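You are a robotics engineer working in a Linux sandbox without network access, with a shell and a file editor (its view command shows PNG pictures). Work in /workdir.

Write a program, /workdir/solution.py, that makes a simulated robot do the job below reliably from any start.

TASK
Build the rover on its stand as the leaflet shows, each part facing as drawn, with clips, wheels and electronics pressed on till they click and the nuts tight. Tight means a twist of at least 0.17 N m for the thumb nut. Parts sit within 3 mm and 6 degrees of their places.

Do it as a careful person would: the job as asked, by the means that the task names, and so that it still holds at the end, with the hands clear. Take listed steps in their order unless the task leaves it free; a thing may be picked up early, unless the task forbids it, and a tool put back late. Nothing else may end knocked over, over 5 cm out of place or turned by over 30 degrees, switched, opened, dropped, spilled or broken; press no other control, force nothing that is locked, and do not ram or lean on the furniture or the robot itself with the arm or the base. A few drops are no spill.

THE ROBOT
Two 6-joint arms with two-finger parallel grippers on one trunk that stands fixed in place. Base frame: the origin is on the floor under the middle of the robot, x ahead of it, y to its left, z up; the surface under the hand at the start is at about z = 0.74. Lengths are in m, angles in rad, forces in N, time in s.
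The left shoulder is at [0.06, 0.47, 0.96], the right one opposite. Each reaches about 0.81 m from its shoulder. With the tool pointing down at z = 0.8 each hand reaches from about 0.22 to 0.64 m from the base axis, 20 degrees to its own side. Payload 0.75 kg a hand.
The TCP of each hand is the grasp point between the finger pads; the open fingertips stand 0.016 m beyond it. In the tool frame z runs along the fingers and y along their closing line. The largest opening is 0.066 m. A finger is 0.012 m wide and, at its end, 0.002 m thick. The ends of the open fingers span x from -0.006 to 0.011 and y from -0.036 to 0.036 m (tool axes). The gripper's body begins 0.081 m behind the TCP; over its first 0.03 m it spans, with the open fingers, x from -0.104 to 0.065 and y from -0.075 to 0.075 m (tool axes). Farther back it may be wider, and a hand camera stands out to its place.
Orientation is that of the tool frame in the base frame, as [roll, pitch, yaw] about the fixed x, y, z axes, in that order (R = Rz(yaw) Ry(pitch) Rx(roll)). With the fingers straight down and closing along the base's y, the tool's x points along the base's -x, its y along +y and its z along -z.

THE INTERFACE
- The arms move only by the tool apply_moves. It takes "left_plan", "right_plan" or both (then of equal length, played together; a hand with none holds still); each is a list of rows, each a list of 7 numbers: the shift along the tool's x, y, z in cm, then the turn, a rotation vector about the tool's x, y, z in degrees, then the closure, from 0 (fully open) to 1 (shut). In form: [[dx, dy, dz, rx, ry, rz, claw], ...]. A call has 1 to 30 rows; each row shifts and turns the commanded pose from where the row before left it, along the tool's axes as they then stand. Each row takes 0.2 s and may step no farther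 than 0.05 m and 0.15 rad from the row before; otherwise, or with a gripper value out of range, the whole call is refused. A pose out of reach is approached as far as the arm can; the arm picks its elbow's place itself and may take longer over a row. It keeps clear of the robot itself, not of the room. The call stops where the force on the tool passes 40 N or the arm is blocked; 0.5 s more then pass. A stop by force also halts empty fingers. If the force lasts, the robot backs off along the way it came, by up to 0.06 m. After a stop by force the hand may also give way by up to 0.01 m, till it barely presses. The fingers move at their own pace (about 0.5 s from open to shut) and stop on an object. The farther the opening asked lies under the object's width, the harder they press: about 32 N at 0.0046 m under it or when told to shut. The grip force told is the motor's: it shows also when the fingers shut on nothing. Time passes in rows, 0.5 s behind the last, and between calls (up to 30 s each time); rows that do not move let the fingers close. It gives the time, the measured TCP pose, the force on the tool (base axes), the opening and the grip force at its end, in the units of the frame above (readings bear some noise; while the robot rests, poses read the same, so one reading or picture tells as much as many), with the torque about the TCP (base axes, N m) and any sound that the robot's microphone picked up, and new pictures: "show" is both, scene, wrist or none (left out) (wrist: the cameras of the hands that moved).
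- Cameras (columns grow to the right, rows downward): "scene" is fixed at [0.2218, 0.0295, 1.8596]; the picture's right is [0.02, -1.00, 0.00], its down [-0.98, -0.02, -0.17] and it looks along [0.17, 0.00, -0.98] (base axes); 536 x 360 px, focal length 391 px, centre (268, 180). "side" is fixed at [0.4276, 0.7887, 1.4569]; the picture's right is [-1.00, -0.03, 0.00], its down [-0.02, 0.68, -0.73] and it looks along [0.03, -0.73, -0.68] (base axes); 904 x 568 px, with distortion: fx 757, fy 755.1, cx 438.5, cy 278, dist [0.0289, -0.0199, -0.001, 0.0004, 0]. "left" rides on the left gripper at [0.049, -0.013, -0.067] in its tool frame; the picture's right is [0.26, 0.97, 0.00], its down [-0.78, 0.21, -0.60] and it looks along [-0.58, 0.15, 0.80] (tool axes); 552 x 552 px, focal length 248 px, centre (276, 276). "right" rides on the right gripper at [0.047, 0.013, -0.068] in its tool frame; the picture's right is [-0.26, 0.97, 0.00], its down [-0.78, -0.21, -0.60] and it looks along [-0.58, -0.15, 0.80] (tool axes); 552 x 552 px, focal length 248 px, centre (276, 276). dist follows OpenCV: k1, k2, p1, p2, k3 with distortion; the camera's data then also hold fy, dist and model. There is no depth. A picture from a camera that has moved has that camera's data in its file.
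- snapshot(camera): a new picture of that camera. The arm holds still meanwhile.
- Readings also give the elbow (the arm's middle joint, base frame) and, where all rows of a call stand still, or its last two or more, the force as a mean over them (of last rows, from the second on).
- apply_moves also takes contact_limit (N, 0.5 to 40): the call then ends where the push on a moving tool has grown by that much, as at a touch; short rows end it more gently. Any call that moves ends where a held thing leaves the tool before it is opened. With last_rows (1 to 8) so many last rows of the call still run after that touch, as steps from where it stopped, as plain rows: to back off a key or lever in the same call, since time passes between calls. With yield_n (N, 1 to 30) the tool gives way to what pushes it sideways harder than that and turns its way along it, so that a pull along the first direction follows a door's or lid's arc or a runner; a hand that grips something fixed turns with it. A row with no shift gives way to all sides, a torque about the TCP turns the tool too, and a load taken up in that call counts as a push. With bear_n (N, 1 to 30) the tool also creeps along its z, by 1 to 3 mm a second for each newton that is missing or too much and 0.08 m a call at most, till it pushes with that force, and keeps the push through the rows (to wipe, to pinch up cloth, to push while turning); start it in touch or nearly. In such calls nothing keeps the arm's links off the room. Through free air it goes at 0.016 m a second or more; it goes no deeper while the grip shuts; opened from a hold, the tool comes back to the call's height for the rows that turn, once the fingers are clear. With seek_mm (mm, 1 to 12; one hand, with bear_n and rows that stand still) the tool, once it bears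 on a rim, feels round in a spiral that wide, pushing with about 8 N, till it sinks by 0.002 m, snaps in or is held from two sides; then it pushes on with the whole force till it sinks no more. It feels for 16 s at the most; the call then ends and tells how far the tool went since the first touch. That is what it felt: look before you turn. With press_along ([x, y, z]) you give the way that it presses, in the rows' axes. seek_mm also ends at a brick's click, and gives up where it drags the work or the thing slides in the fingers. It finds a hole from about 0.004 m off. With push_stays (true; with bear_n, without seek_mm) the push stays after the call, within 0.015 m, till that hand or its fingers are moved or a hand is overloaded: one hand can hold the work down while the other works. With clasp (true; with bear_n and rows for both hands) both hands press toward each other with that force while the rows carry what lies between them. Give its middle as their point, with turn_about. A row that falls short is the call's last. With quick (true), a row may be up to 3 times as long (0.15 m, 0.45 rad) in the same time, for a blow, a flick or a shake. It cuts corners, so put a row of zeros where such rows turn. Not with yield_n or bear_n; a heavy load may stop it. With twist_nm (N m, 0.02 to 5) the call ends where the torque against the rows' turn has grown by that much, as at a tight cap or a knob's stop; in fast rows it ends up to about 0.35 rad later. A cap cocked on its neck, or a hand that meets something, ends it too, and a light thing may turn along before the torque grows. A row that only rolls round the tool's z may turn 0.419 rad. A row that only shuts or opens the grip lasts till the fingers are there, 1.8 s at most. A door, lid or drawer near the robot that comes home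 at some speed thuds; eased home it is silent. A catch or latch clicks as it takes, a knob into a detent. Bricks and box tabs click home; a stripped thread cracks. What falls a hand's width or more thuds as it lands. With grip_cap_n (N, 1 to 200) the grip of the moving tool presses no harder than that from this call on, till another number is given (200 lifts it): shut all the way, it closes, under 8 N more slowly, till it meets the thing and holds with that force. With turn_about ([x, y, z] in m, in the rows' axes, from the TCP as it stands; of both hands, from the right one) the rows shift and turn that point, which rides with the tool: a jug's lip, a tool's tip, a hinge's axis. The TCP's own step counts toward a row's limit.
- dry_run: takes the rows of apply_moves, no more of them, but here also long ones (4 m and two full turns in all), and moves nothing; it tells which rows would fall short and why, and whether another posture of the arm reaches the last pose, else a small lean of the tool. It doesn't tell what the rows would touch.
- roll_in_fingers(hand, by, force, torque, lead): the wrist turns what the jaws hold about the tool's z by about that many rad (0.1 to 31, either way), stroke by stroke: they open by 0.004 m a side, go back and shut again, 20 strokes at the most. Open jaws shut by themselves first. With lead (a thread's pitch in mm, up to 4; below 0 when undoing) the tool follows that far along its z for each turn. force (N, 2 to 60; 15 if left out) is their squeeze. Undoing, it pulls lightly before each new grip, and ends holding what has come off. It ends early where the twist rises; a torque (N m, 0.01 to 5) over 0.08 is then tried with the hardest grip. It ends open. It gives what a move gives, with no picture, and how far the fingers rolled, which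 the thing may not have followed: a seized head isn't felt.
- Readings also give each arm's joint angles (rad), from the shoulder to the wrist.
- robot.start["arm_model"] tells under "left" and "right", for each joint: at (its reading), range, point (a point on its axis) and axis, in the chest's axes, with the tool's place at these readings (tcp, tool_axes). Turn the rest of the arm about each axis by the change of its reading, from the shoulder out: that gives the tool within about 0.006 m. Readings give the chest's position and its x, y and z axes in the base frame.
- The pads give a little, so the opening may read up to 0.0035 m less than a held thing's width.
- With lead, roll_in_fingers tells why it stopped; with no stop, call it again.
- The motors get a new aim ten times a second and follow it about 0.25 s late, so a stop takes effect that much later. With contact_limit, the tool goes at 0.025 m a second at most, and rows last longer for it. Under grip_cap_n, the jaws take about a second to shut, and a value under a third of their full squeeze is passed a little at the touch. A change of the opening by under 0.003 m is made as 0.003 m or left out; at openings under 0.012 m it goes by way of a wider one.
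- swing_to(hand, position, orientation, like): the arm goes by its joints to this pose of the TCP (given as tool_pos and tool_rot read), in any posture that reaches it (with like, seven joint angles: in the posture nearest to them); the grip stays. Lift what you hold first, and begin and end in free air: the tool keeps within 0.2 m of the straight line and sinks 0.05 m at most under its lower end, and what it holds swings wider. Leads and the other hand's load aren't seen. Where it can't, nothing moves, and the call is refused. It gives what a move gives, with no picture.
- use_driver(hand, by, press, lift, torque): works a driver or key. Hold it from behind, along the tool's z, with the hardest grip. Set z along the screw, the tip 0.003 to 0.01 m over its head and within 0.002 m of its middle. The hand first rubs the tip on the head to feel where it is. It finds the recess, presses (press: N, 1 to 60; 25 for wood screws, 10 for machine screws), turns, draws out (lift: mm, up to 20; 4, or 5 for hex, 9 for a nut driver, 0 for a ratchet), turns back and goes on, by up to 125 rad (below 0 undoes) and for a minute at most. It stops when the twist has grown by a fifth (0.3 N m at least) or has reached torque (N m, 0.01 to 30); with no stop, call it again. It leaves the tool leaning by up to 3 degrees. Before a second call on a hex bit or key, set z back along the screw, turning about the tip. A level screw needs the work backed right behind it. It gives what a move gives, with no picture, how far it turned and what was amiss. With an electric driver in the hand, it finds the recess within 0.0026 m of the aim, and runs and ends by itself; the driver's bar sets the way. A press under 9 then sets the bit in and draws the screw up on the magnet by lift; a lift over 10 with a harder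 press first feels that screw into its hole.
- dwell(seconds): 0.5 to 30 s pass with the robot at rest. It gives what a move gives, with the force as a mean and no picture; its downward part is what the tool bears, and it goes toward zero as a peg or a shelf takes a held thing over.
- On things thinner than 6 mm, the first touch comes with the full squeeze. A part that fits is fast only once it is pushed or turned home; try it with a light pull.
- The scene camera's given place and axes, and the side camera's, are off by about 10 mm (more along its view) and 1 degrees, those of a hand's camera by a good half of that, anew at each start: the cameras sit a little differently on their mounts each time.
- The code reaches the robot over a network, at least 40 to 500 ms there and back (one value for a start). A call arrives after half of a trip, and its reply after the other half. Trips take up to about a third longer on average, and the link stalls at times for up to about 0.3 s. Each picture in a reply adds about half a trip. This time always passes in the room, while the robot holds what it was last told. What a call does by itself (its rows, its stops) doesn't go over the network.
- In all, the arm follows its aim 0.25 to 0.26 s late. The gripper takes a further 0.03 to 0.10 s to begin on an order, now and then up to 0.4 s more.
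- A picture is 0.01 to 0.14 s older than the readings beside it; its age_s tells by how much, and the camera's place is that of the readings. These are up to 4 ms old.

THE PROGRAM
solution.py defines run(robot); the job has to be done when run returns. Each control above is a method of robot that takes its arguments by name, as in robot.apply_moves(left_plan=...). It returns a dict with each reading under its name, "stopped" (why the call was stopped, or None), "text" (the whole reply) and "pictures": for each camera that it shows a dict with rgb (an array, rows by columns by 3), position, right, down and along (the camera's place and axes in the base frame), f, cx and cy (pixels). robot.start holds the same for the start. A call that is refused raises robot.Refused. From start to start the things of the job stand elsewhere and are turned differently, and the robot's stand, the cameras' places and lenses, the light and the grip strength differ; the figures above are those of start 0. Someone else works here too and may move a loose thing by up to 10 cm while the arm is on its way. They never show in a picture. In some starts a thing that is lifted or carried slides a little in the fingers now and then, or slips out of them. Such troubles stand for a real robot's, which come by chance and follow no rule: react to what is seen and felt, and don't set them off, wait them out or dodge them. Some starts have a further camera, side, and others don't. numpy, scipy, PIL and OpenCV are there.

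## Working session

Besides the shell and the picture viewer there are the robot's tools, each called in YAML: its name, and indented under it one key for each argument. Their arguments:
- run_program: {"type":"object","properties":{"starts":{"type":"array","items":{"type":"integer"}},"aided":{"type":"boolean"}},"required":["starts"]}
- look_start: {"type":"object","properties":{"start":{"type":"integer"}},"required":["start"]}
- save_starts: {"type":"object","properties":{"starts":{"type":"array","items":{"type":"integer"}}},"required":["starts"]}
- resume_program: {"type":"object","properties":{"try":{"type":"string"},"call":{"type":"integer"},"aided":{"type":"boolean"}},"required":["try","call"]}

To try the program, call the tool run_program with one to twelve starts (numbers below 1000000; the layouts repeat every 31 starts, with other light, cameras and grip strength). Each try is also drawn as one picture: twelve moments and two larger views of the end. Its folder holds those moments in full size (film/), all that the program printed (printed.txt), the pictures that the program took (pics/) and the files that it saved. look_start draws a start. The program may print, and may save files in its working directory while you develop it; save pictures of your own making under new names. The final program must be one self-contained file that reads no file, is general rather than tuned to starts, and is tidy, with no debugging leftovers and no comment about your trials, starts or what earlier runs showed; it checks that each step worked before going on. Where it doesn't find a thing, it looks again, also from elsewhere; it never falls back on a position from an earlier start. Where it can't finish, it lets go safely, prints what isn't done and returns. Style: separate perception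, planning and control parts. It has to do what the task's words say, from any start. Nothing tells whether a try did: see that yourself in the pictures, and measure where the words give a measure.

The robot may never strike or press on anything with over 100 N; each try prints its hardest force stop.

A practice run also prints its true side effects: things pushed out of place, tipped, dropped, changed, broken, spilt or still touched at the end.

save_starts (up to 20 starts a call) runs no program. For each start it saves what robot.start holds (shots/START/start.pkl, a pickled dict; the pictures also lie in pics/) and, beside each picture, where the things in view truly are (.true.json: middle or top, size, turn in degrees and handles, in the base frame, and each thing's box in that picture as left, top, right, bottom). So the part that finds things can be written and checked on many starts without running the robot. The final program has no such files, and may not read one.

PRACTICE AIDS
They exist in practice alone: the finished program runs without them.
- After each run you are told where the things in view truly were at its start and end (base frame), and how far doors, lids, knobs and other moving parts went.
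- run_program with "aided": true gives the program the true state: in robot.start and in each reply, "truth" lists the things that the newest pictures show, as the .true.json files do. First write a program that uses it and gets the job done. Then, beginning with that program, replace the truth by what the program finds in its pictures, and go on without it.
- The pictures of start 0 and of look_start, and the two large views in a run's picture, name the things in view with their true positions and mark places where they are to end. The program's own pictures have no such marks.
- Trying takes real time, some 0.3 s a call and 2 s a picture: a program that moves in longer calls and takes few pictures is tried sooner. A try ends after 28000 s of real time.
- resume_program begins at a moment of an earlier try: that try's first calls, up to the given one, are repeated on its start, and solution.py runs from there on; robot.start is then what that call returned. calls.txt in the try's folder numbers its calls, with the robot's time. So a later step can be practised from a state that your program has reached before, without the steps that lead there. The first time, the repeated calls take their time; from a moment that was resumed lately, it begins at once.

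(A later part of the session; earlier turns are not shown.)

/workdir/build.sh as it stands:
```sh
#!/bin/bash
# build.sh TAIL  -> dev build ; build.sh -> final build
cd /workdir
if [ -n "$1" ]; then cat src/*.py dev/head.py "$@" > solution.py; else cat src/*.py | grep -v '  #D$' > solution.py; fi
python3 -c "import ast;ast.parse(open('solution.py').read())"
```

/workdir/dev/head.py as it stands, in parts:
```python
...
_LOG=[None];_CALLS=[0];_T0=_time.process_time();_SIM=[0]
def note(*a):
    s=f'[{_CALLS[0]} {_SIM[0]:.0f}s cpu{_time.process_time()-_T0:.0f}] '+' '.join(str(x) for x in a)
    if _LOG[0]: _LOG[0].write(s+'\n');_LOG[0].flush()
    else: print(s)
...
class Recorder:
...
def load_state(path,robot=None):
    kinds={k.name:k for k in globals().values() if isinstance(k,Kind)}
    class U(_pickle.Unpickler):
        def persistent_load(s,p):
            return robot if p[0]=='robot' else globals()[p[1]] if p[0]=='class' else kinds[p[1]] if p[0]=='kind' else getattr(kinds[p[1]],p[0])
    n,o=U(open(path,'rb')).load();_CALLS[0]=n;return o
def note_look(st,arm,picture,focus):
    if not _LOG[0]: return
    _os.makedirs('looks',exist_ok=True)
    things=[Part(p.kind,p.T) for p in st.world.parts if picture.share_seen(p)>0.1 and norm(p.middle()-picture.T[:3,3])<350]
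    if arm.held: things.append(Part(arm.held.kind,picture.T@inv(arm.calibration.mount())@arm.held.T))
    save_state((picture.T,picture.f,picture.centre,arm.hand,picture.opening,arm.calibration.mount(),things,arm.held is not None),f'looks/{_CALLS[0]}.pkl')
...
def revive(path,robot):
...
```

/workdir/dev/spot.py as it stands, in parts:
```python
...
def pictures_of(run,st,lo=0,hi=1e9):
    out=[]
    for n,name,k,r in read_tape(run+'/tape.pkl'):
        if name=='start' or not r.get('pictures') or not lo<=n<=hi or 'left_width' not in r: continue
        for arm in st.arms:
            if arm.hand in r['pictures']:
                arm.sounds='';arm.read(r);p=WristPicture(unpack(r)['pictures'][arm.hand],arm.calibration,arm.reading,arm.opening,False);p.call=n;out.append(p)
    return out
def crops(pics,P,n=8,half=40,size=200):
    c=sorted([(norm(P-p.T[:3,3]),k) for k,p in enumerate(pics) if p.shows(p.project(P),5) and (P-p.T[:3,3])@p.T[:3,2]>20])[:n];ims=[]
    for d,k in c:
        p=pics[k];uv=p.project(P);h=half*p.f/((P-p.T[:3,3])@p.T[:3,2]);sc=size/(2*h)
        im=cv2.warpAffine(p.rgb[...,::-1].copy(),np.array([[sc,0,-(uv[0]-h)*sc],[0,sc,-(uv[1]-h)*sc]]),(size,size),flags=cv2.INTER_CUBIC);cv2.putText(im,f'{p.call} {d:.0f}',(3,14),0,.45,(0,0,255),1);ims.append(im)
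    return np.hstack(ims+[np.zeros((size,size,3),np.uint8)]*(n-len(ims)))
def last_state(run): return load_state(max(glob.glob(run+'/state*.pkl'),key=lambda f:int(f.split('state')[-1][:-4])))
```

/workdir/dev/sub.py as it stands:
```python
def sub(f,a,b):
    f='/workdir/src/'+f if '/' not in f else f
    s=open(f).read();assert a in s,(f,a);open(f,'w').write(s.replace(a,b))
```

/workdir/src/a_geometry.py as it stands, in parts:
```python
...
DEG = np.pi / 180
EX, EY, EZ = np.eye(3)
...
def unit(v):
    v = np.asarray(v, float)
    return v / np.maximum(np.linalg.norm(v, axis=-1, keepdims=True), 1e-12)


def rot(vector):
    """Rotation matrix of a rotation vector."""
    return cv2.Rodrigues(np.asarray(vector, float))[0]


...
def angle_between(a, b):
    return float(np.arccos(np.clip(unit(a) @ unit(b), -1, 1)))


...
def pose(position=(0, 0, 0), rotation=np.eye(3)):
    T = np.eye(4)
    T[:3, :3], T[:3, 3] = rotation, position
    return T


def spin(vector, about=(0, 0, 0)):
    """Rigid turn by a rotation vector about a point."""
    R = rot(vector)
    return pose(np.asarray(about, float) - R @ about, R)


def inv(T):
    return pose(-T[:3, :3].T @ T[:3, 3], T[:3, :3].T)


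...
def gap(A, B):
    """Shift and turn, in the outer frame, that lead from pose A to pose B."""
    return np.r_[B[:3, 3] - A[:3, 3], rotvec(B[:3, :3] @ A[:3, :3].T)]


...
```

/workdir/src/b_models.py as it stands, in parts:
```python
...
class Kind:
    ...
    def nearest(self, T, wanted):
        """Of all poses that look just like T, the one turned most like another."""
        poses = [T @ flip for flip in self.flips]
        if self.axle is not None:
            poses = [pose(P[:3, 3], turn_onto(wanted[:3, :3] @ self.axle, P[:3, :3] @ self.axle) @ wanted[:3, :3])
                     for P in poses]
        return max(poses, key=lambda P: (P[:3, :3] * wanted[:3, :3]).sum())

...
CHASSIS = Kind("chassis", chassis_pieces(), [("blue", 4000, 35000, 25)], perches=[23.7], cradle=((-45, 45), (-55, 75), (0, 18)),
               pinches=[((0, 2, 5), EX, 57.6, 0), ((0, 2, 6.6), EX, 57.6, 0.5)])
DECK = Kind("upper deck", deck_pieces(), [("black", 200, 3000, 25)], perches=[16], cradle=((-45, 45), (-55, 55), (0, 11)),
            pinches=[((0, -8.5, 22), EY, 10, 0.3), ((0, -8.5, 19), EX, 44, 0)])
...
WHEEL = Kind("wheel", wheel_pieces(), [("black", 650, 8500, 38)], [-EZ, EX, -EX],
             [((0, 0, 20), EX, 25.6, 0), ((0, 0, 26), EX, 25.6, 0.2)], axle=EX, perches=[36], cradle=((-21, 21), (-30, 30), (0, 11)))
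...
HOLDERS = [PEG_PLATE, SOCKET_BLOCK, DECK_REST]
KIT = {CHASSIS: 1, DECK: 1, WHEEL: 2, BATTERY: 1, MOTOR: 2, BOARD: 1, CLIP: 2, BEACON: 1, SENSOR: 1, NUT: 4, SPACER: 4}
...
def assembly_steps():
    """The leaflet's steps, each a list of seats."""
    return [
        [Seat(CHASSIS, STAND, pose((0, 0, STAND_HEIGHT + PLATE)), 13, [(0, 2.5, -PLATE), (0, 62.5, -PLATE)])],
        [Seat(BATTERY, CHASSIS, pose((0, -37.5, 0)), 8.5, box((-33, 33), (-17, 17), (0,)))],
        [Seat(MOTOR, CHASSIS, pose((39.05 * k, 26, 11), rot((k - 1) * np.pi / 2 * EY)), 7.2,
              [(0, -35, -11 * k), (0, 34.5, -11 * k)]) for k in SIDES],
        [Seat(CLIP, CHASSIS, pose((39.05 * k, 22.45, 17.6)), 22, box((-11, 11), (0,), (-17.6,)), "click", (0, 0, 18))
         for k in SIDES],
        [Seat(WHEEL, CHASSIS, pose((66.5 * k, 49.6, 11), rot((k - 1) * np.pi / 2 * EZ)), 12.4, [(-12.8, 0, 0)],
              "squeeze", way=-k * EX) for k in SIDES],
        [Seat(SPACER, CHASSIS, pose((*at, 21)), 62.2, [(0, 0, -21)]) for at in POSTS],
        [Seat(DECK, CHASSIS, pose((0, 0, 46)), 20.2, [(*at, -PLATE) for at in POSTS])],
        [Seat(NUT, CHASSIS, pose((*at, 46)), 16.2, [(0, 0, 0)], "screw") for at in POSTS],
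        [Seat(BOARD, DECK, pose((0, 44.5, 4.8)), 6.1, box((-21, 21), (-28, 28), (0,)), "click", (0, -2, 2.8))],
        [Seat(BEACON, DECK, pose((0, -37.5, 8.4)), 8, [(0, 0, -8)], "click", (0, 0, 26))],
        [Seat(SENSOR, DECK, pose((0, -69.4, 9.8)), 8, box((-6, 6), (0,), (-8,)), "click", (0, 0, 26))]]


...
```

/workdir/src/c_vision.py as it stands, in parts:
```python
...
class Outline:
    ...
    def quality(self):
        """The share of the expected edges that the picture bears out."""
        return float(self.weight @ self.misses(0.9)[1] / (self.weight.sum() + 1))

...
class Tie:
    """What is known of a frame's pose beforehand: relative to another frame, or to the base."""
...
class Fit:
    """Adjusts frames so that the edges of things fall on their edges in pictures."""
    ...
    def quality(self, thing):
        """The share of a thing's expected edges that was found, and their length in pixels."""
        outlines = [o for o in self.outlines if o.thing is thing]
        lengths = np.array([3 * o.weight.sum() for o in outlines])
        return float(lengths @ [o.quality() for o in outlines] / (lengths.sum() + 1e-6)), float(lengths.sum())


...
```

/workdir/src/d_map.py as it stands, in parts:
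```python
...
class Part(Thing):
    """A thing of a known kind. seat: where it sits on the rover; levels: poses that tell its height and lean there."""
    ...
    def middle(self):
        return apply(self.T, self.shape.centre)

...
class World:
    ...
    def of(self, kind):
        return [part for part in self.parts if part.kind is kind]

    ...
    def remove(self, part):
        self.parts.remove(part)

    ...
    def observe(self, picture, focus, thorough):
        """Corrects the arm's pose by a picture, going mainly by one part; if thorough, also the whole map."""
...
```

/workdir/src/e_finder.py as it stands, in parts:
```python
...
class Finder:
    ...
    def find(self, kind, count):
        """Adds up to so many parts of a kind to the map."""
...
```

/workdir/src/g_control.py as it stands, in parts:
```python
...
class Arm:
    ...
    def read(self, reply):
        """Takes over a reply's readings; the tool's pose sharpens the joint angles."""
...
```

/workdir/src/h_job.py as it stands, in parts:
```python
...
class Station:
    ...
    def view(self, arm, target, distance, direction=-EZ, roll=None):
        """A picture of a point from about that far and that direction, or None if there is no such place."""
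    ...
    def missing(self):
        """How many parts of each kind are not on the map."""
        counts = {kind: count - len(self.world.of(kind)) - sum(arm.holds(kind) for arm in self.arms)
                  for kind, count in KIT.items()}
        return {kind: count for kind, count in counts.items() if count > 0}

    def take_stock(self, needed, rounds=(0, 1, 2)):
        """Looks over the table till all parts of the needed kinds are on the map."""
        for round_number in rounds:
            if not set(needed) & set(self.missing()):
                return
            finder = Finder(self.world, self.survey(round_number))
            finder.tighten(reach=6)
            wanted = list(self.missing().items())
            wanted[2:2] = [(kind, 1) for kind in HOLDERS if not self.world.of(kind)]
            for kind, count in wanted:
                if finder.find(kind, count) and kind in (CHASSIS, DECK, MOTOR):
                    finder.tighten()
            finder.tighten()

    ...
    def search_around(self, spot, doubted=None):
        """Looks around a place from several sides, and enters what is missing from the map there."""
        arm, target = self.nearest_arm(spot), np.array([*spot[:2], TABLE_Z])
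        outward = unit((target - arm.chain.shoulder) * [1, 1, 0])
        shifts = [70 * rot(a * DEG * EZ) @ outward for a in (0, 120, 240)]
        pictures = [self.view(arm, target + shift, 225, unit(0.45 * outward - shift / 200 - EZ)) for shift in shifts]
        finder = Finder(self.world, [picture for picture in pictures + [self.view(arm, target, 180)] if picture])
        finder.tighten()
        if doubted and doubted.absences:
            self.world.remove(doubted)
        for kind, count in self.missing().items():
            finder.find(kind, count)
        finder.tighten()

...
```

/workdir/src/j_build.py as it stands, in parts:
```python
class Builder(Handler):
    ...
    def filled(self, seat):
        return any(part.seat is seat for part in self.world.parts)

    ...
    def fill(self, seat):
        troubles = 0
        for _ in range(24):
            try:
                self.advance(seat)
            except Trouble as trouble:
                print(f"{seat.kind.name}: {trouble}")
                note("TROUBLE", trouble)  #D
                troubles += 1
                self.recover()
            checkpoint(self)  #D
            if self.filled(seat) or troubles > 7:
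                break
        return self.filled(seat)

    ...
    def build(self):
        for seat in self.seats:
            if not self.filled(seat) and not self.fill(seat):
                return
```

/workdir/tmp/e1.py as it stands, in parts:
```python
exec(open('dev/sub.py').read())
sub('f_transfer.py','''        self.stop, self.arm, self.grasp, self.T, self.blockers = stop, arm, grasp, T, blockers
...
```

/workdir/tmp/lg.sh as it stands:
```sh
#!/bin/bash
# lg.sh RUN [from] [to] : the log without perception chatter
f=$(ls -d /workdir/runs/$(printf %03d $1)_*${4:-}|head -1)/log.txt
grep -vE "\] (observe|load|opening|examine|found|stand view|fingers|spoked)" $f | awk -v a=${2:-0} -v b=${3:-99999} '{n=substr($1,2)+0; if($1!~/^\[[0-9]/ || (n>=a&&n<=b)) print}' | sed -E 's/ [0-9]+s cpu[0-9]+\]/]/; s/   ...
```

View /workdir/tmp/a.png

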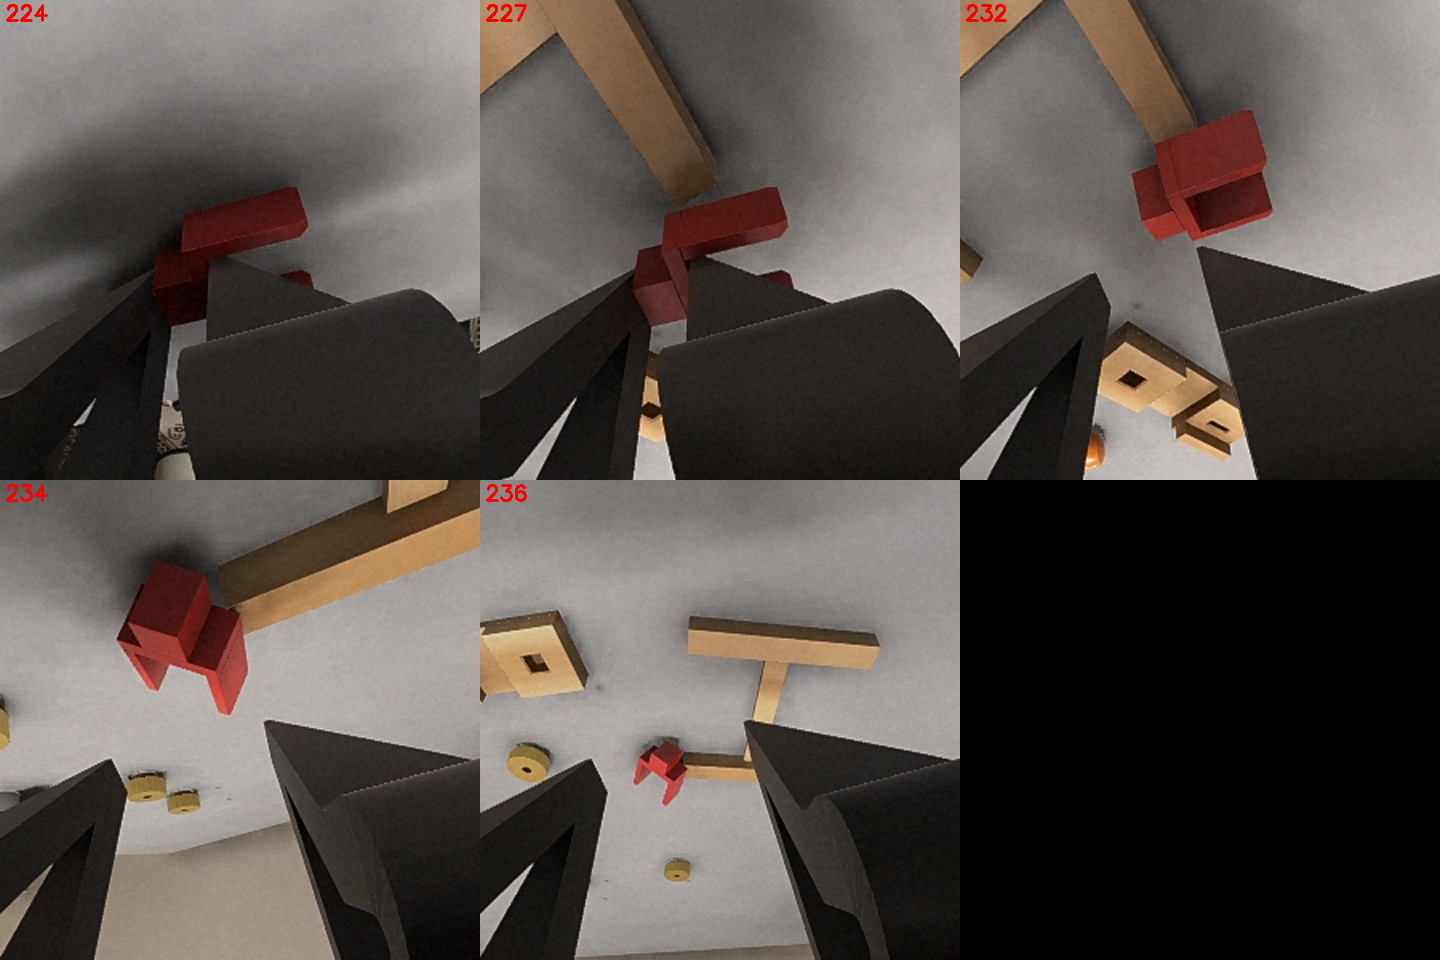

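```bash
cd /workdir && cat dev/plan_lib.py && cat > tmp/q.py <<'E'
exec(open('/workdir/dev/plan_lib.py').read())
for f in sorted(glob.glob('stocks/*.pkl'))+['runs/020_start23/state202.pkl']:
    st=load_state(f);w=st.world
    d=w.of(DECK)[0]
    print(f,[ (k.name,w.of(k)[0].T[:2,3].round()) for k in HOLDERS if w.of(k)],'deck',d.T[:3,3].round(),'tilt %.0f'%(angle_between(d.T[:3,2],EZ)/DEG),len(w.clutter))
E
python3 tmp/q.py; ls tmp/*.pkl | head -30
```

```text
exec(open('/workdir/dev/lib.py').read())
import collections
def stock(s):
    fs=sorted(glob.glob(f'/workdir/stocks/{s}.pkl'))
    st=load_state(fs[0]) if fs else load_state(f'/workdir/tmp/found{s}.pkl')[0]
    st.__class__=Builder;st.seats=[x for step in assembly_steps() for x in step];W=st.world;st.cleared=set()
    for p in W.parts: p.seat=None;p.part=None;p.levels=None;p.absences=0
    for p in W.clutter: p.part=None
    for a in st.arms:
        c=a.calibration;a.held=None;a.chain=c.chain=Chain(a.chain.shoulder)
        if not hasattr(c,'local'): c.local,c.local_doubt,c.locality=np.zeros(6),np.diag(c.LOCAL_SPREAD**2),np.zeros(6)
    W.clutter[0]=Thing(trunk_shape(),np.eye(4))
    if not fs: W.table=np.vstack([p.middle() for p in W.parts if p.kind is not LEAFLET]+[apply(W.of(LEAFLET)[0].T,[(0,-200,0),(0,200,0)])])
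    return st
def diag(st,stop,part,name):
    K=part.kind;W=st.world
    holds=[(a,g) for a in st.arms for g in grasps_of(K)];room=Room(W.obstacles(part))
    tr=Transfers(K,holds,stop,[],[stop],room,room);c=tr.cost[0];out=collections.defaultdict(collections.Counter)
    for y,h in zip(*np.nonzero(np.isfinite(c))):
        a,g=holds[h];T=stop.poses(K)[0][y]@g.T;sh=gripper_shape(a.hand,g.opening)
        why={(o.part.kind.name if o.part else 'clutter') for r in (0,18,45) for o,d in room.within(Thing(sh,pose(r*EZ)@T),1)}
        if height_over_table(Thing(sh,T))<0.7: why.add('table')
        t=angle_between(T[:3,2],-EZ)/DEG*(-1 if T[2,0]>0 else 1)
        out[a.hand[0],round(g.width),int(round(t/10)*10)][','.join(sorted(w[:5] for w in why)) or 'OK']+=1
    print('   ',name,stop.T[:3,3].round(),'up',stop.T[2,:3].round(1),' '.join(f"{k[0]}w{k[1]}t{k[2]}:"+('OK%d'%v['OK'] if 'OK' in v else '/'.join(list(v)[:2])) for k,v in sorted(out.items())))
stocks/10.pkl [('peg plate', array([436., 291.])), ('socket block', array([ 395., -393.])), ('deck rest', array([ 454., -248.]))] deck [ 593. -459.  758.] tilt 8 5
stocks/11.pkl [('peg plate', array([435., 292.])), ('socket block', array([ 393., -393.])), ('deck rest', array([ 449., -207.]))] deck [ 433. -149.  754.] tilt 9 5
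stocks/13.pkl [('peg plate', array([434., 287.])), ('socket block', array([ 383., -396.])), ('deck rest', array([ 444., -252.]))] deck [ 610. -405.  745.] tilt 0 3
stocks/3.pkl [('peg plate', array([482., 343.])), ('socket block', array([ 441., -343.])), ('deck rest', array([ 500., -197.]))] deck [ 579. -412.  745.] tilt 0 4
stocks/5.pkl [('peg plate', array([482., 343.])), ('socket block', array([ 442., -342.]))] deck [ 496. -206.  756.] tilt 0 5
stocks/7.pkl [('peg plate', array([489., 340.])), ('socket block', array([ 443., -346.])), ('deck rest', array([ 503., -201.]))] deck [ 595. -399.  744.] tilt 0 4
runs/020_start23/state202.pkl [('peg plate', array([437., 290.])), ('socket block', array([ 393., -395.]))] deck [ 468. -216.  755.] tilt 7 5
tmp/found0.pkl
tmp/found1.pkl
tmp/found12.pkl
tmp/found17.pkl
tmp/found19.pkl
tmp/found2.pkl
tmp/found23.pkl
tmp/found26.pkl
tmp/found6.pkl
tmp/found8.pkl
tmp/found9.pkl
```

```bash
cd /workdir
python3 - <<'E'
exec(open('dev/sub.py').read())
sub('src/h_job.py','''            wanted = list(self.missing().items())
            wanted[2:2] = [(kind, 1) for kind in HOLDERS if not self.world.of(kind)]
            for kind, count in wanted:
''','''            for kind, count in self.wanted():
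''')
sub('src/h_job.py','''    def take_stock(self''','''    def wanted(self):
        """What to look for, and how many of each: the missing parts and holders, the large ones first."""
        wanted = [*self.missing().items(), *((kind, 1) for kind in HOLDERS if not self.world.of(kind))]
        return sorted(wanted, key=lambda entry: -entry[0].shape.radius)

    def take_stock(self''')
sub('src/h_job.py','''        for kind, count in self.missing().items():
            finder.find(kind, count)''','''        for kind, count in self.wanted():
            finder.find(kind, count)''')
E
cat > res.sh <<'E'
#!/bin/bash
# res.sh RUN STATE NSEATS [PYTHON] : dev build that resumes from a saved state and fills seats up to NSEATS
cd /workdir
cat > tmp/tail.py <<F
def run(robot):
    _LOG[0]=open('log.txt','w');robot=Recorder(robot)
    try:
        st=revive('/workdir/runs/$1/$2.pkl',robot)
        ${4:-pass}
        for seat in st.seats[:${3:-99}]:
            if not st.filled(seat) and not st.fill(seat): break
    except Exception: note(_tb.format_exc());print('FAILED')
F
./build.sh tmp/tail.py
E
python3 -c "
exec(open('/workdir/dev/lib.py').read())
print([(k.name,round(k.shape.radius)) for k in sorted([*KIT,*HOLDERS],key=lambda k:-k.shape.radius)])"
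sed -i 's/if self.filled(seat) or troubles > 7:/if self.filled(seat) or troubles > 1:/' src/j_build.py
./res.sh 022_start23 state217 8 "st.search_around(np.array([450,-250,740.]))"
```

```text
[('chassis', 98), ('upper deck', 96), ('deck rest', 68), ('peg plate', 61), ('socket block', 49), ('board', 42), ('motor', 41), ('battery', 40), ('wheel', 34), ('sensor', 29), ('clip', 23), ('spacer', 22), ('beacon', 19), ('thumb nut', 14)]
```

resume_program:
  try: "022_start23"
  call: 217

```text
start 23: the program ran to its end; ended at 788 s after 92 calls; force stops 0; side effects: none; picture: runs/023_start23/film.png
truly, at the start (base frame, m): rover chassis middle [0.357, 0.157, 0.784], turned -92.0 degrees; upper deck middle [0.465, -0.215, 0.767], turned 112.0 degrees; rover battery middle [0.28, -0.018, 0.75], turned 21.0 degrees; rover motor middle [0.238, 0.063, 0.751], turned 23.0 degrees; rover motor middle [0.25, -0.149, 0.751], turned 148.0 degrees; tall spacer middle [0.612, 0.25, 0.761], turned -140.0 degrees; tall spacer middle [0.487, 0.151, 0.761], turned -4.0 degrees; tall spacer middle [0.547, 0.078, 0.761], turned 103.0 degrees; tall spacer middle [0.33, 0.336, 0.761], turned 149.0 degrees; rover wheel middle [0.258, 0.294, 0.776], turned -171.0 degrees; motor clip middle [0.335, 0.048, 0.748], turned -112.0 degrees; rover wheel middle [0.267, -0.266, 0.776], turned 30.0 degrees; motor clip middle [0.235, -0.394, 0.748], turned 174.0 degrees; thumb nut middle [0.568, -0.437, 0.746], turned -140.0 degrees; thumb nut middle [0.614, -0.351, 0.746], turned 77.0 degrees; thumb nut middle [0.457, -0.41, 0.746], turned 39.0 degrees
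truly, at the end (base frame, m): rover chassis middle [0.425, -0.05, 0.804], turned -90.0 degrees; upper deck middle [0.272, -0.064, 0.756], turned 180.0 degrees; rover battery middle [0.388, -0.049, 0.794], turned 90.0 degrees; rover motor middle [0.45, -0.002, 0.795], turned 90.0 degrees; rover motor middle [0.452, -0.097, 0.795], turned 100.0 degrees; tall spacer middle [0.612, 0.25, 0.761], turned -140.0 degrees; tall spacer middle [0.487, 0.151, 0.761], turned -4.0 degrees; tall spacer middle [0.547, 0.078, 0.761], turned 103.0 degrees; tall spacer middle [0.33, 0.336, 0.761], turned 149.0 degrees; rover wheel middle [0.474, 0.018, 0.794], turned 174.0 degrees; motor clip middle [0.448, -0.011, 0.802], turned 90.0 degrees; rover wheel middle [0.475, -0.117, 0.795], turned 0.0 degrees; motor clip middle [0.448, -0.088, 0.802], turned 90.0 degrees; thumb nut middle [0.568, -0.437, 0.746], turned -140.0 degrees; thumb nut middle [0.614, -0.351, 0.746], turned 77.0 degrees; thumb nut middle [0.457, -0.41, 0.746], turned 39.0 degrees
```

```bash
cd /workdir && tmp/lg.sh 23 | head -90
```

```text
[221] plan clip 10.2 | r w14 [ 239. -395. 748.] tilt 10 | r w14 [ 525. -390. 748.] tilt 10 | r w27 [ 525. -390. 748.] tilt 45 | r w27 [450. -90. 801.] tilt 45 
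[223] pinpoint clip 0.87 0.9
[227] at grasp [ 0.72 -0.13 0.64]
[228] settle 0.77 [ 1.29 0.08 -0.49 -0.04 0.58 -0.23] pinch at [ 3.81 0.25 11.04]
[235] pinpoint clip 0.9 0.6
[235] checkpoint 5
[235] plan clip 5.1 | r w27 [ 526. -391. 748.] tilt 45 | r w27 [450. -89. 801.] tilt 45 
[238] pinpoint clip 0.78 0.5
[242] at grasp [ 0.35 0.41 -0.74]
[243] settle 0.62 [-0.13 0.07 -0.33 -0.03 0.04 -0.16] pinch at [ 3.74 0.1 11.73]
[250] before [ -0.37 0.19 -25.34]
[251] probe [0. 0. 0.] [ 0.4 -0.35 -13.6 ] [0.55 1.12 3.79]
[251] seen [ 0.39 -0.19 -13.57]
[252] advance [ 0.6 0.32 -2.03] [-0.19 -0.33 3.56]
[253] advance [-1.19 -0.45 -1.72] [-2.44 -1.84 9.77]
[254] push 6 [-2.68 -1.97 7.23]
[255] HEARD snap
[255] push 9 [-2.32 -1.13 6.12]
[255] seated [-0.9 0.13 -0.16]
[258] RESULT clip [ 0.28 -1.25 -0.09 -0.01 0.03 1.39]
[258] checkpoint 6
[258] plan wheel 3.5 | l w26 [261. 293. 776.] tilt 0 | l w26 [477. 16. 795.] tilt 15 
[261] pinpoint wheel 0.85 0.6
[265] at grasp [ 0.3 -0.87 0.49]
[266] settle 0.66 [ 0.18 -1.31 0.08 -0.23 0.49 0.27] pinch at [ 3.13 -0.08 11.14]
[267] SLIP [ 0.4 0.08 0.02 -0.18 3.2 -0.3 ] 0.64 0.7
[272] before [ -0.3 -14.4 -0.08]
[273] probe [0. 0. 0.] [ -3.15 -10.43 0.24] [-13.54 18.15 2.45]
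[273] seen [ -2.76 -10.9 0.64]
[278] before [ -0.77 -15.14 -0.1 ]
[279] probe [0. 0. 0.] [-0.22 -4.71 -0.42] [-11.55 14.8 0.43]
[279] seen [-0.24 -4.87 -0.3 ]
[280] advance [-1.49 -2.18 -0.29] [-15.91 21.37 3.15]
[281] advance [-2.04 -2.03 -0.33] [-17.72 22.68 3.97]
[282] push 6 [-3.93 5. 0.66]
[283] push 9 [ 0.9 -0.86 1.02]
[284] HEARD snap
[284] push 12 [-5.98 7.77 0.4 ]
[284] SLIP [ 1.53 -0.57 0.08 1.53 3.09 0.13] 0.62 0.75
[284] seated [ 1.07 -1.51 -2.26]
[285] HEARD pop
[286] HEARD snap
[287] RESULT wheel [ 1.33 1.17 -2.18 -0. -2.25 -0.6 ]
[287] checkpoint 7
[287] plan wheel 3.7 | r w26 [ 271. -267. 776.] tilt 5 | r w26 [ 477. -117. 795.] tilt 10 
[290] pinpoint wheel 0.67 0.3
[294] at grasp [-0.03 0.53 0.34]
[295] settle 0.66 [ 0.23 -0.19 -0.06 -0.26 0.08 -0.08] pinch at [ 2.95 0.28 11.27]
[301] before [ 0.29 14.82 0.55]
[302] probe [0. 0. 0.] [-1.59 8.47 -0.02] [-10.25 -10.74 2.7 ]
[302] seen [-1.32 8.41 -0.2 ]
[303] advance [-2.15 1.96 -0.31] [-12.2 -12.69 3.05]
[304] advance [-2.45 1.85 -0.31] [-12.61 -12.49 5.01]
[305] push 6 [-8.57 -7.24 4.39]
[306] HEARD snap
[306] push 9 [-5.18 -4.5 6.87]
[306] seated [-0.71 -0.38 -1.01]
[309] RESULT wheel [-0.33 -1.19 -0.45 -0. -0. -0.15]
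[309] checkpoint 8
```

```bash
cd /workdir && python3 tmp/lk.py 23 270,273,279,284,287,309 "(26,0,526,400,1,3)"; grep -E "^\[28[2-7]" runs/023_start23/log.txt | cut -c1-250; sed -n '282,288p' runs/023_start23/calls.txt | cut -c1-200
```

```text
[282 725s cpu8] push 6 [-3.93  5.    0.66]
[283 728s cpu8] push 9 [ 0.9  -0.86  1.02]
[284 731s cpu8] HEARD snap
[284 731s cpu8] push 12 [-5.98  7.77  0.4 ]
[284 731s cpu8] SLIP [ 1.53 -0.57  0.08  1.53  3.09  0.13] 0.62 0.75
[284 731s cpu8] load wheel 0.75 [0. 0. 0. 0. 0. 0.] free [0. 0. 0. 0. 0. 0.] 0.75
[284 731s cpu8] observe stand:0.58(-0.8,-0.2,-1.3) *chass:0.50(0.3,-0.0,-0.1) batte:0.81(1.0,0.7,-0.3) motor:0.73(1.0,0.2,-0.6) motor:0.53(-0.1,-0.4,0.2) clip:0.56(0.8,0.2,-0.8) upper:0.62(-0.3,-0.3,0.3) low [('space', 0.2)] local [ 0.63  0.06  0.37 
[284 731s cpu8] seated [ 1.07 -1.51 -2.26]
[285 733s cpu8] HEARD pop
[286 734s cpu8] HEARD snap
[286 734s cpu8] opening 37 37.3 0.1
[287 737s cpu9] observe stand:0.61(-0.4,-0.2,-1.2) space:0.59(0.0,-1.5,2.4) *chass:0.55(0.4,0.1,0.2) batte:0.84(0.1,0.2,-0.3) motor:0.72(0.3,-0.6,-1.1) motor:0.60(0.3,0.4,0.6) clip:0.50(0.2,-0.4,-1.9) upper:0.64(0.1,-0.2,0.3) low [('wheel', 0.2)] loc
[287 737s cpu9] RESULT wheel [ 1.33  1.17 -2.18 -0.   -2.25 -0.6 ]
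[287 737s cpu9] checkpoint 7
[287 737s cpu9] plan wheel 3.7 | r w26 [ 271. -267.  776.] tilt 5  | r w26 [ 477. -117.  795.] tilt 10 
282 725.0 s apply_moves
283 728.1 s apply_moves
284 731.2 s apply_moves
285 732.6 s apply_moves
286 734.2 s apply_moves
287 736.9 s apply_moves
288 738.7 s apply_moves
```

View /workdir/tmp/a.png

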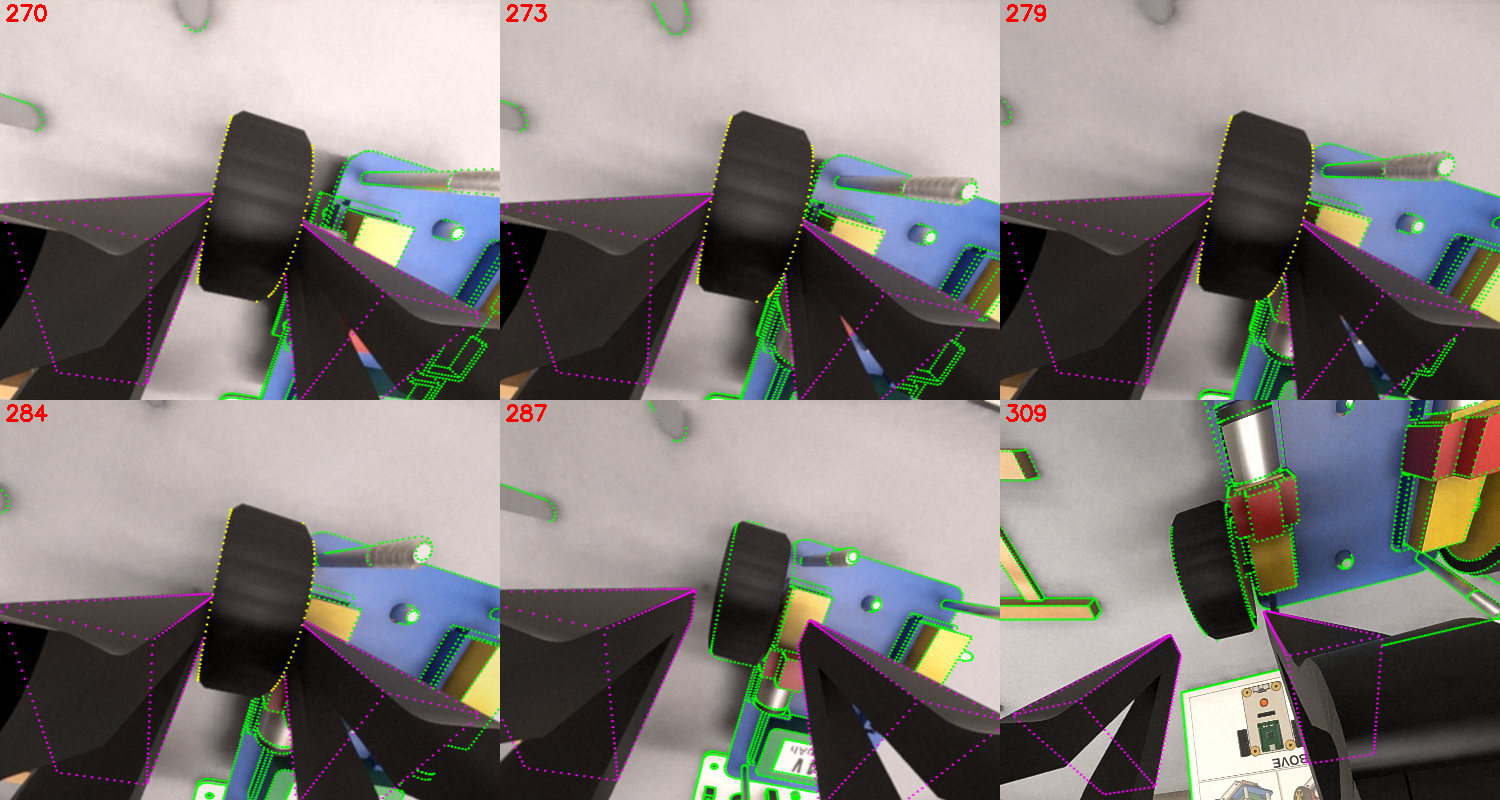

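```bash
cd /workdir && ls runs/023_start23/film runs/023_start23/pics | tail -30; python3 - <<'E'
exec(open('/workdir/dev/spot.py').read())
run='runs/023_start23';st=last_state(run);pics=pictures_of(run,st,287,309)
P=[p for p in st.world.of(WHEEL) if p.T[1,3]>-50][0].T[:3,3]
if os.path.exists('tmp/a.png'): os.remove('tmp/a.png')
cv2.imwrite('tmp/a.png',crops(pics,P,4,55,380))
E
```

```text
335_left.json
335_left.png
338_left.json
338_left.png
339_left.json
339_left.png
340_left.json
340_left.png
343_left.json
343_left.png
346_right.json
346_right.png
347_right.json
347_right.png
352_right.json
352_right.png
353_right.json
353_right.png
354_right.json
354_right.png
356_right.json
356_right.png
359_right.json
359_right.png
362_right.json
362_right.png
363_right.json
363_right.png
366_right.json
366_right.png
[309 0s cpu0] HEARD snap
```

View /workdir/tmp/a.png

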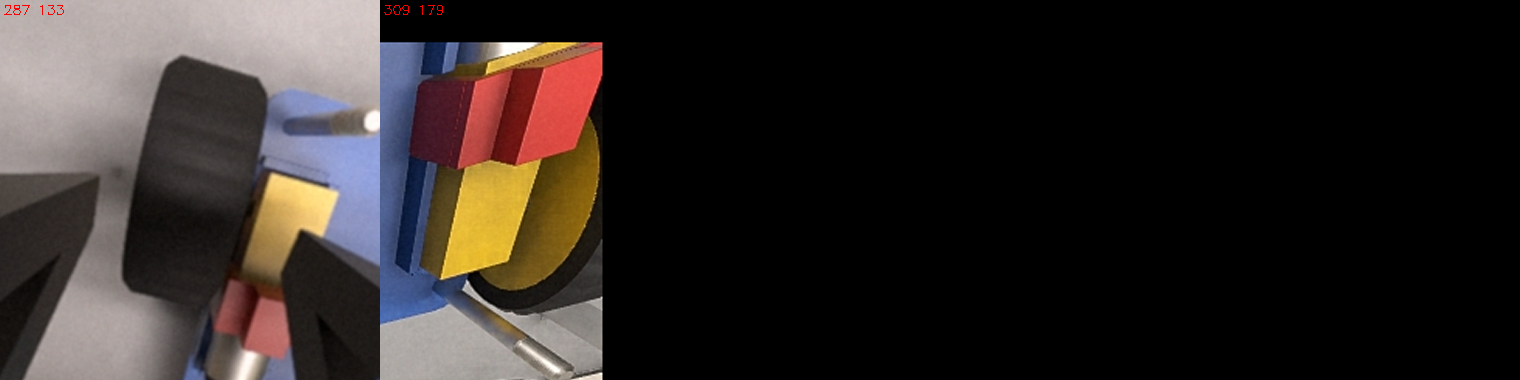

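```bash
cd /workdir && cat > dev/t_meas.py <<'E'
def measure(st,kinds=None):
    ch=st.world.of(CHASSIS)[0];pics=[]
    for arm in st.arms:
        side=np.sign(arm.chain.shoulder[1])
        for d,t in (((0,0,-1),(0,50*side,0)),((0.5,-0.6*side,-0.7),(0,40*side,0)),((0.9,0,-0.6),(0,50*side,0))):
            p=st.view(arm,ch.middle()+t,150,unit(d))
            if p: st.world.observe(p,ch,True);note_look(st,arm,p,ch);pics.append(p)
    for part in st.world.parts:
        if part.seat is None or (kinds and part.kind not in kinds): continue
        host=st.world.of(part.seat.host)[0];nom=part.kind.nearest(host.T@part.seat.T,part.T)
        res=[]
        for yaw in (-6,0,6):
            t=Part(part.kind,spin(yaw*DEG*EZ,part.middle())@nom)
            f=Fit([(p,t) for p in pics],[Tie(t,3,5*DEG)],[o for o in st.world.parts if o is not part]).run(8,400)
            res.append((f.quality(t)[0],t.T))
        q,T=max(res,key=lambda e:e[0])
        note('MEASURE',part.kind.name,part.seat.T[:3,3],round(q,2),gap(inv(host.T)@nom,inv(host.T)@part.kind.nearest(T,nom))*[1,1,1,57,57,57])
E
sed -i 's#./build.sh tmp/tail.py#./build.sh dev/t_meas.py tmp/tail.py#' res.sh
./res.sh 023_start23 state309 8 "measure(st)"
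```

```text
(no output)
```

resume_program:
  try: "023_start23"
  call: 309

```text
start 23: the program ran to its end; ended at 825 s after 8 calls; force stops 0; side effects: none; picture: runs/024_start23/film.png
truly, at the start (base frame, m): rover chassis middle [0.357, 0.157, 0.784], turned -92.0 degrees; upper deck middle [0.465, -0.215, 0.767], turned 112.0 degrees; rover battery middle [0.28, -0.018, 0.75], turned 21.0 degrees; rover motor middle [0.238, 0.063, 0.751], turned 23.0 degrees; rover motor middle [0.25, -0.149, 0.751], turned 148.0 degrees; tall spacer middle [0.612, 0.25, 0.761], turned -140.0 degrees; tall spacer middle [0.487, 0.151, 0.761], turned -4.0 degrees; tall spacer middle [0.547, 0.078, 0.761], turned 103.0 degrees; tall spacer middle [0.33, 0.336, 0.761], turned 149.0 degrees; rover wheel middle [0.258, 0.294, 0.776], turned -171.0 degrees; motor clip middle [0.335, 0.048, 0.748], turned -112.0 degrees; rover wheel middle [0.267, -0.266, 0.776], turned 30.0 degrees; motor clip middle [0.235, -0.394, 0.748], turned 174.0 degrees; thumb nut middle [0.568, -0.437, 0.746], turned -140.0 degrees; thumb nut middle [0.614, -0.351, 0.746], turned 77.0 degrees; thumb nut middle [0.457, -0.41, 0.746], turned 39.0 degrees
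truly, at the end (base frame, m): rover chassis middle [0.425, -0.05, 0.804], turned -90.0 degrees; upper deck middle [0.272, -0.064, 0.756], turned 180.0 degrees; rover battery middle [0.388, -0.049, 0.794], turned 90.0 degrees; rover motor middle [0.45, -0.002, 0.795], turned 90.0 degrees; rover motor middle [0.452, -0.097, 0.795], turned 100.0 degrees; tall spacer middle [0.612, 0.25, 0.761], turned -140.0 degrees; tall spacer middle [0.487, 0.151, 0.761], turned -4.0 degrees; tall spacer middle [0.547, 0.078, 0.761], turned 103.0 degrees; tall spacer middle [0.33, 0.336, 0.761], turned 149.0 degrees; rover wheel middle [0.474, 0.018, 0.794], turned 174.0 degrees; motor clip middle [0.448, -0.011, 0.802], turned 90.0 degrees; rover wheel middle [0.475, -0.117, 0.795], turned 0.0 degrees; motor clip middle [0.448, -0.088, 0.802], turned 90.0 degrees; thumb nut middle [0.568, -0.437, 0.746], turned -140.0 degrees; thumb nut middle [0.614, -0.351, 0.746], turned 77.0 degrees; thumb nut middle [0.457, -0.41, 0.746], turned 39.0 degrees
```

```bash
cd /workdir && tmp/lg.sh 24 | head -90; ls runs/024_start23/looks
```

```text
[317] MEASURE chassis [ 0. 0. 44.] 0.53 [-0.26 0.22 -0.19 -0.15 0.09 0.07]
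[317] MEASURE battery [ 0. -37.5 0. ] 0.82 [-0.44 0.3 0.53 -0.07 -0.16 0.27]
[317] MEASURE motor [-39.05 26. 11. ] 0.56 [ 0.03 -0.19 0.61 -0.73 -1.34 0.09]
[317] MEASURE motor [39.05 26. 11. ] 0.52 [-0.07 0.95 0.25 -1.11 -2.01 -0.58]
[317] MEASURE clip [-39.05 22.45 17.6 ] 0.54 [ 0.08 0.48 0.57 0.42 -0.12 0.49]
[317] MEASURE clip [39.05 22.45 17.6 ] 0.55 [-0.87 0.29 0.43 0.51 -0.27 -0.34]
[317] MEASURE wheel [-66.5 49.6 11. ] 0.64 [-1.45 -0.73 -1.05 -0. -2.04 0.15]
[317] MEASURE wheel [66.5 49.6 11. ] 0.62 [ 0.96 0.44 -0.34 0. 0.04 -0.24]
311.pkl
312.pkl
313.pkl
315.pkl
316.pkl
317.pkl
```

```bash
cd /workdir
python3 - <<'E'
exec(open('dev/sub.py').read())
sub('src/b_models.py','pose((66.5 * k, 49.6, 11), rot((k - 1) * np.pi / 2 * EZ)), 12.4,','pose((67.3 * k, 49.6, 11), rot((k - 1) * np.pi / 2 * EZ)), 11.6,')
E
./res.sh 023_start23 state309 13
```

```text
(no output)
```

resume_program:
  try: "023_start23"
  call: 309

```text
start 23: the program ran to its end; ended at 1062 s after 120 calls; force stops 0; side effects: none; picture: runs/025_start23/film.png
truly, at the start (base frame, m): rover chassis middle [0.357, 0.157, 0.784], turned -92.0 degrees; upper deck middle [0.465, -0.215, 0.767], turned 112.0 degrees; rover battery middle [0.28, -0.018, 0.75], turned 21.0 degrees; rover motor middle [0.238, 0.063, 0.751], turned 23.0 degrees; rover motor middle [0.25, -0.149, 0.751], turned 148.0 degrees; tall spacer middle [0.612, 0.25, 0.761], turned -140.0 degrees; tall spacer middle [0.487, 0.151, 0.761], turned -4.0 degrees; tall spacer middle [0.547, 0.078, 0.761], turned 103.0 degrees; tall spacer middle [0.33, 0.336, 0.761], turned 149.0 degrees; rover wheel middle [0.258, 0.294, 0.776], turned -171.0 degrees; motor clip middle [0.335, 0.048, 0.748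], turned -112.0 degrees; rover wheel middle [0.267, -0.266, 0.776], turned 30.0 degrees; motor clip middle [0.235, -0.394, 0.748], turned 174.0 degrees; thumb nut middle [0.568, -0.437, 0.746], turned -140.0 degrees; thumb nut middle [0.614, -0.351, 0.746], turned 77.0 degrees; thumb nut middle [0.457, -0.41, 0.746], turned 39.0 degrees
truly, at the end (base frame, m): rover chassis middle [0.425, -0.05, 0.804], turned -90.0 degrees; upper deck middle [0.427, -0.048, 0.854], turned -91.0 degrees; rover battery middle [0.388, -0.049, 0.794], turned 90.0 degrees; rover motor middle [0.45, -0.002, 0.795], turned 90.0 degrees; rover motor middle [0.451, -0.097, 0.795], turned 97.0 degrees; tall spacer middle [0.353, -0.012, 0.805], turned -170.0 degrees; tall spacer middle [0.354, -0.088, 0.805], turned 109.0 degrees; tall spacer middle [0.498, -0.093, 0.805], turned 107.0 degrees; tall spacer middle [0.499, -0.007, 0.805], turned -57.0 degrees; rover wheel middle [0.474, 0.018, 0.794], turned 174.0 degrees; motor clip middle [0.448, -0.011, 0.802], turned 90.0 degrees; rover wheel middle [0.475, -0.117, 0.795], turned 0.0 degrees; thumb nut middle [0.568, -0.437, 0.746], turned -140.0 degrees; thumb nut middle [0.614, -0.351, 0.746], turned 77.0 degrees; thumb nut middle [0.457, -0.41, 0.746], turned 39.0 degrees; thumb nut middle [0.621, -0.452, 0.746], turned -161.0 degrees
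```

```bash
cd /workdir && tmp/lg.sh 25 | head -120
```

```text
[309] plan spacer 5.2 | l w12 [550. 78. 761.] tilt 45 | l w12 [501. -93. 805.] tilt 45 
[312] pinpoint spacer 0.79 0.9
[316] at grasp [ 0.35 1.61 -0.58]
[317] settle 0.58 [ 0.2 0.22 0.22 -0.27 0.09 0.25] pinch at [ 1.72 -0.13 11.46]
[321] SLIP [-0.91 0.35 1.59 0.33 -0.01 0.29] 0.58 0.63
[323] before [ -0.33 0.11 -64.2 ]
[324] probe [0. 0. 0.] [ 0.31 -0.16 -52.87] [ 2.88 -2.67 3.1 ]
[324] seen [ 0.27 -0.16 -52.77]
[325] advance [ 0.25 0.07 -41.79] [ 2.39 -2.07 3.72]
[326] advance [ -0.07 0.15 -30.23] [ 1.66 -1.32 3.79]
[327] advance [ 0.58 -0.05 -17.17] [-1.06 1.7 3.26]
[328] advance [ 0.58 -0.26 -4.75] [ 2.69 -2.23 3.17]
[329] advance [0.48 0.46 2.52] [0.67 0.08 4.47]
[330] seated [-0.06 0.36 2.35]
[333] RESULT spacer [-0.34 0.7 -0.02 -0.01 0.02 -0. ]
[333] checkpoint 9
[333] plan spacer 3.8 | l w12 [334. 336. 761.] tilt 20 | l w12 [501. -7. 805.] tilt 20 
[335] pinpoint spacer 0.74 0.9
[339] at grasp [ 0.73 -0.22 0.13]
[340] settle 0.55 [ 0.11 -0.53 -0.04 0. -0.06 -0.1 ] pinch at [ 3.1 -0.34 11.71]
[341] SLIP [ 1.08 -0.14 -2.68 -0.63 0.36 -0.22] 0.45 0.56
[346] before [ 0.68 -0.11 -65.3 ]
[347] probe [0. 0. 0.] [ 0.26 0.46 -55.64] [ 0.09 -0.8 3.58]
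[347] seen [ 0.21 0.54 -55.58]
[348] advance [ 0.33 0.11 -45.47] [-1.14 1.97 3.07]
[349] advance [ 0.09 -0.32 -35.19] [-1.53 1.21 2.84]
[350] advance [ 0.12 -0.09 -25.5 ] [-1.26 0.66 2.81]
[351] advance [ 0.53 -0.08 -14.88] [-2.48 2.54 2.9 ]
[352] advance [ 0.12 -0.12 -4.71] [-1.13 1.43 3.31]
[353] advance [-1.01 1.04 -3.08] [-3.19 2.97 7.6 ]
[354] seated [-1.13 1.33 -2.76]
[357] RESULT spacer [-0.27 -0.8 -0.4 0.03 0.05 -0. ]
[357] checkpoint 10
[357] plan spacer 3.3 | l w12 [490. 151. 761.] tilt 20 | l w12 [356. -88. 805.] tilt 20 
[359] pinpoint spacer 0.74 1.2
[363] at grasp [-0.21 0.21 -0.61]
[364] settle 0.57 [ 0.15 -1.72 -0.08 -0.06 -0.11 -0.14] pinch at [ 3.32 -0.31 12.41]
[367] SLIP [ 0.48 -0.13 -2.7 -0.52 -1.47 -0.24] 0.49 0.54
[371] before [ -0.08 0.74 -65.75]
[372] probe [0. 0. 0.] [ 0.01 0.68 -55.15] [ 0.35 -1.74 3.49]
[372] seen [ 0.06 0.33 -54.7 ]
[373] advance [ -0.33 0.27 -44.39] [ 1.03 -1.81 3.62]
[374] advance [ 0.04 0.4 -34.1 ] [ 0.76 -2.46 3.43]
[375] advance [ -0.19 0.24 -23.3 ] [ 1.13 -1.93 3.69]
[376] advance [ -0.06 0.28 -13.24] [ 1.14 -2.08 3.74]
[377] advance [-0.51 0.53 -2.13] [ 0.55 -0.94 4.48]
[378] advance [-1.21 1.85 -2.31] [-3.76 6.2 8.17]
[379] seated [-1.07 1.6 -2.15]
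[382] RESULT spacer [-2.32 -1.39 -0.11 0.04 0.03 0. ]
[382] checkpoint 11
[382] plan spacer 3.1 | l w12 [615. 249. 761.] tilt 5 | l w12 [356. -12. 805.] tilt 5 
[384] pinpoint spacer 0.78 0.2
[388] at grasp [ 1.92 -0.64 1.85]
[389] settle 0.51 [-0.15 -0.03 0.13 0.09 0.01 0. ] pinch at [ 4.96 0.11 10.37]
[390] SLIP [ 0.02 0.11 0.26 0.2 -0.35 0.04] 0.44 0.49
[395] before [ 0.46 -0.52 -63.85]
[396] probe [0. 0. 0.] [ 0.22 0.95 -54.88] [-0.04 -0.39 3.2 ]
[396] seen [ 0.29 0.79 -54.88]
[397] advance [ -0.23 1.79 -44.62] [ 0.9 -1.09 3.98]
[398] advance [ -0.09 2.3 -33.91] [ 0.88 -1.61 4.32]
[399] advance [ 0.01 2.19 -23.38] [0.18 0.01 4.43]
[400] advance [ 0.24 2.11 -12.69] [0.13 0.18 4.47]
[401] advance [ 0.48 2.23 -1.91] [ 0.2 -0.1 4.2]
[402] advance [0.32 2.27 0.79] [ 0.18 -0.46 9.39]
[403] seated [0.22 2.25 0.67]
[406] RESULT spacer [-2.39 0.43 0. 0.06 -0.03 0. ]
[406] checkpoint 12
[406] plan upper deck 3.2 | r w44 [275. -64. 744.] tilt 5 | r w44 [428. -50. 830.] tilt 5 
[410] pinpoint upper deck 0.8 0.4
[414] at grasp [0.05 0.28 0.39]
[415] settle 0.7 [ 0.12 -0. 0.21 0.01 -0.02 -0.01] pinch at [ 2.72 -0.01 11.59]
[422] before [ -0.81 -0.13 -22.82]
[423] probe [0. 0. 0.] [ -1.51 -0.9 -16.33] [1.24 0.74 7.39]
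[423] SLIP [-1.18 0.14 0.2 -0.42 -3.46 -0.06] 0.34 0.6
[423] seen [ -0.27 -0.84 -16. ]
[424] advance [ -3.45 -0.94 -13.78] [7.88 8.78 2.99]
[425] advance [ -4.26 -2.46 -13.25] [-11.42 -13.15 12.4 ]
[426] SLIP [-2.33 0.21 0.35 -0.53 -6.81 -0.08] 0.24 0.59
[426] seated [ -1.28 -2.07 -12.13]
[429] RESULT upper deck [ 1.74 -1.28 -12.4 6.28 -0.02 0.51]
[429] checkpoint 13
```

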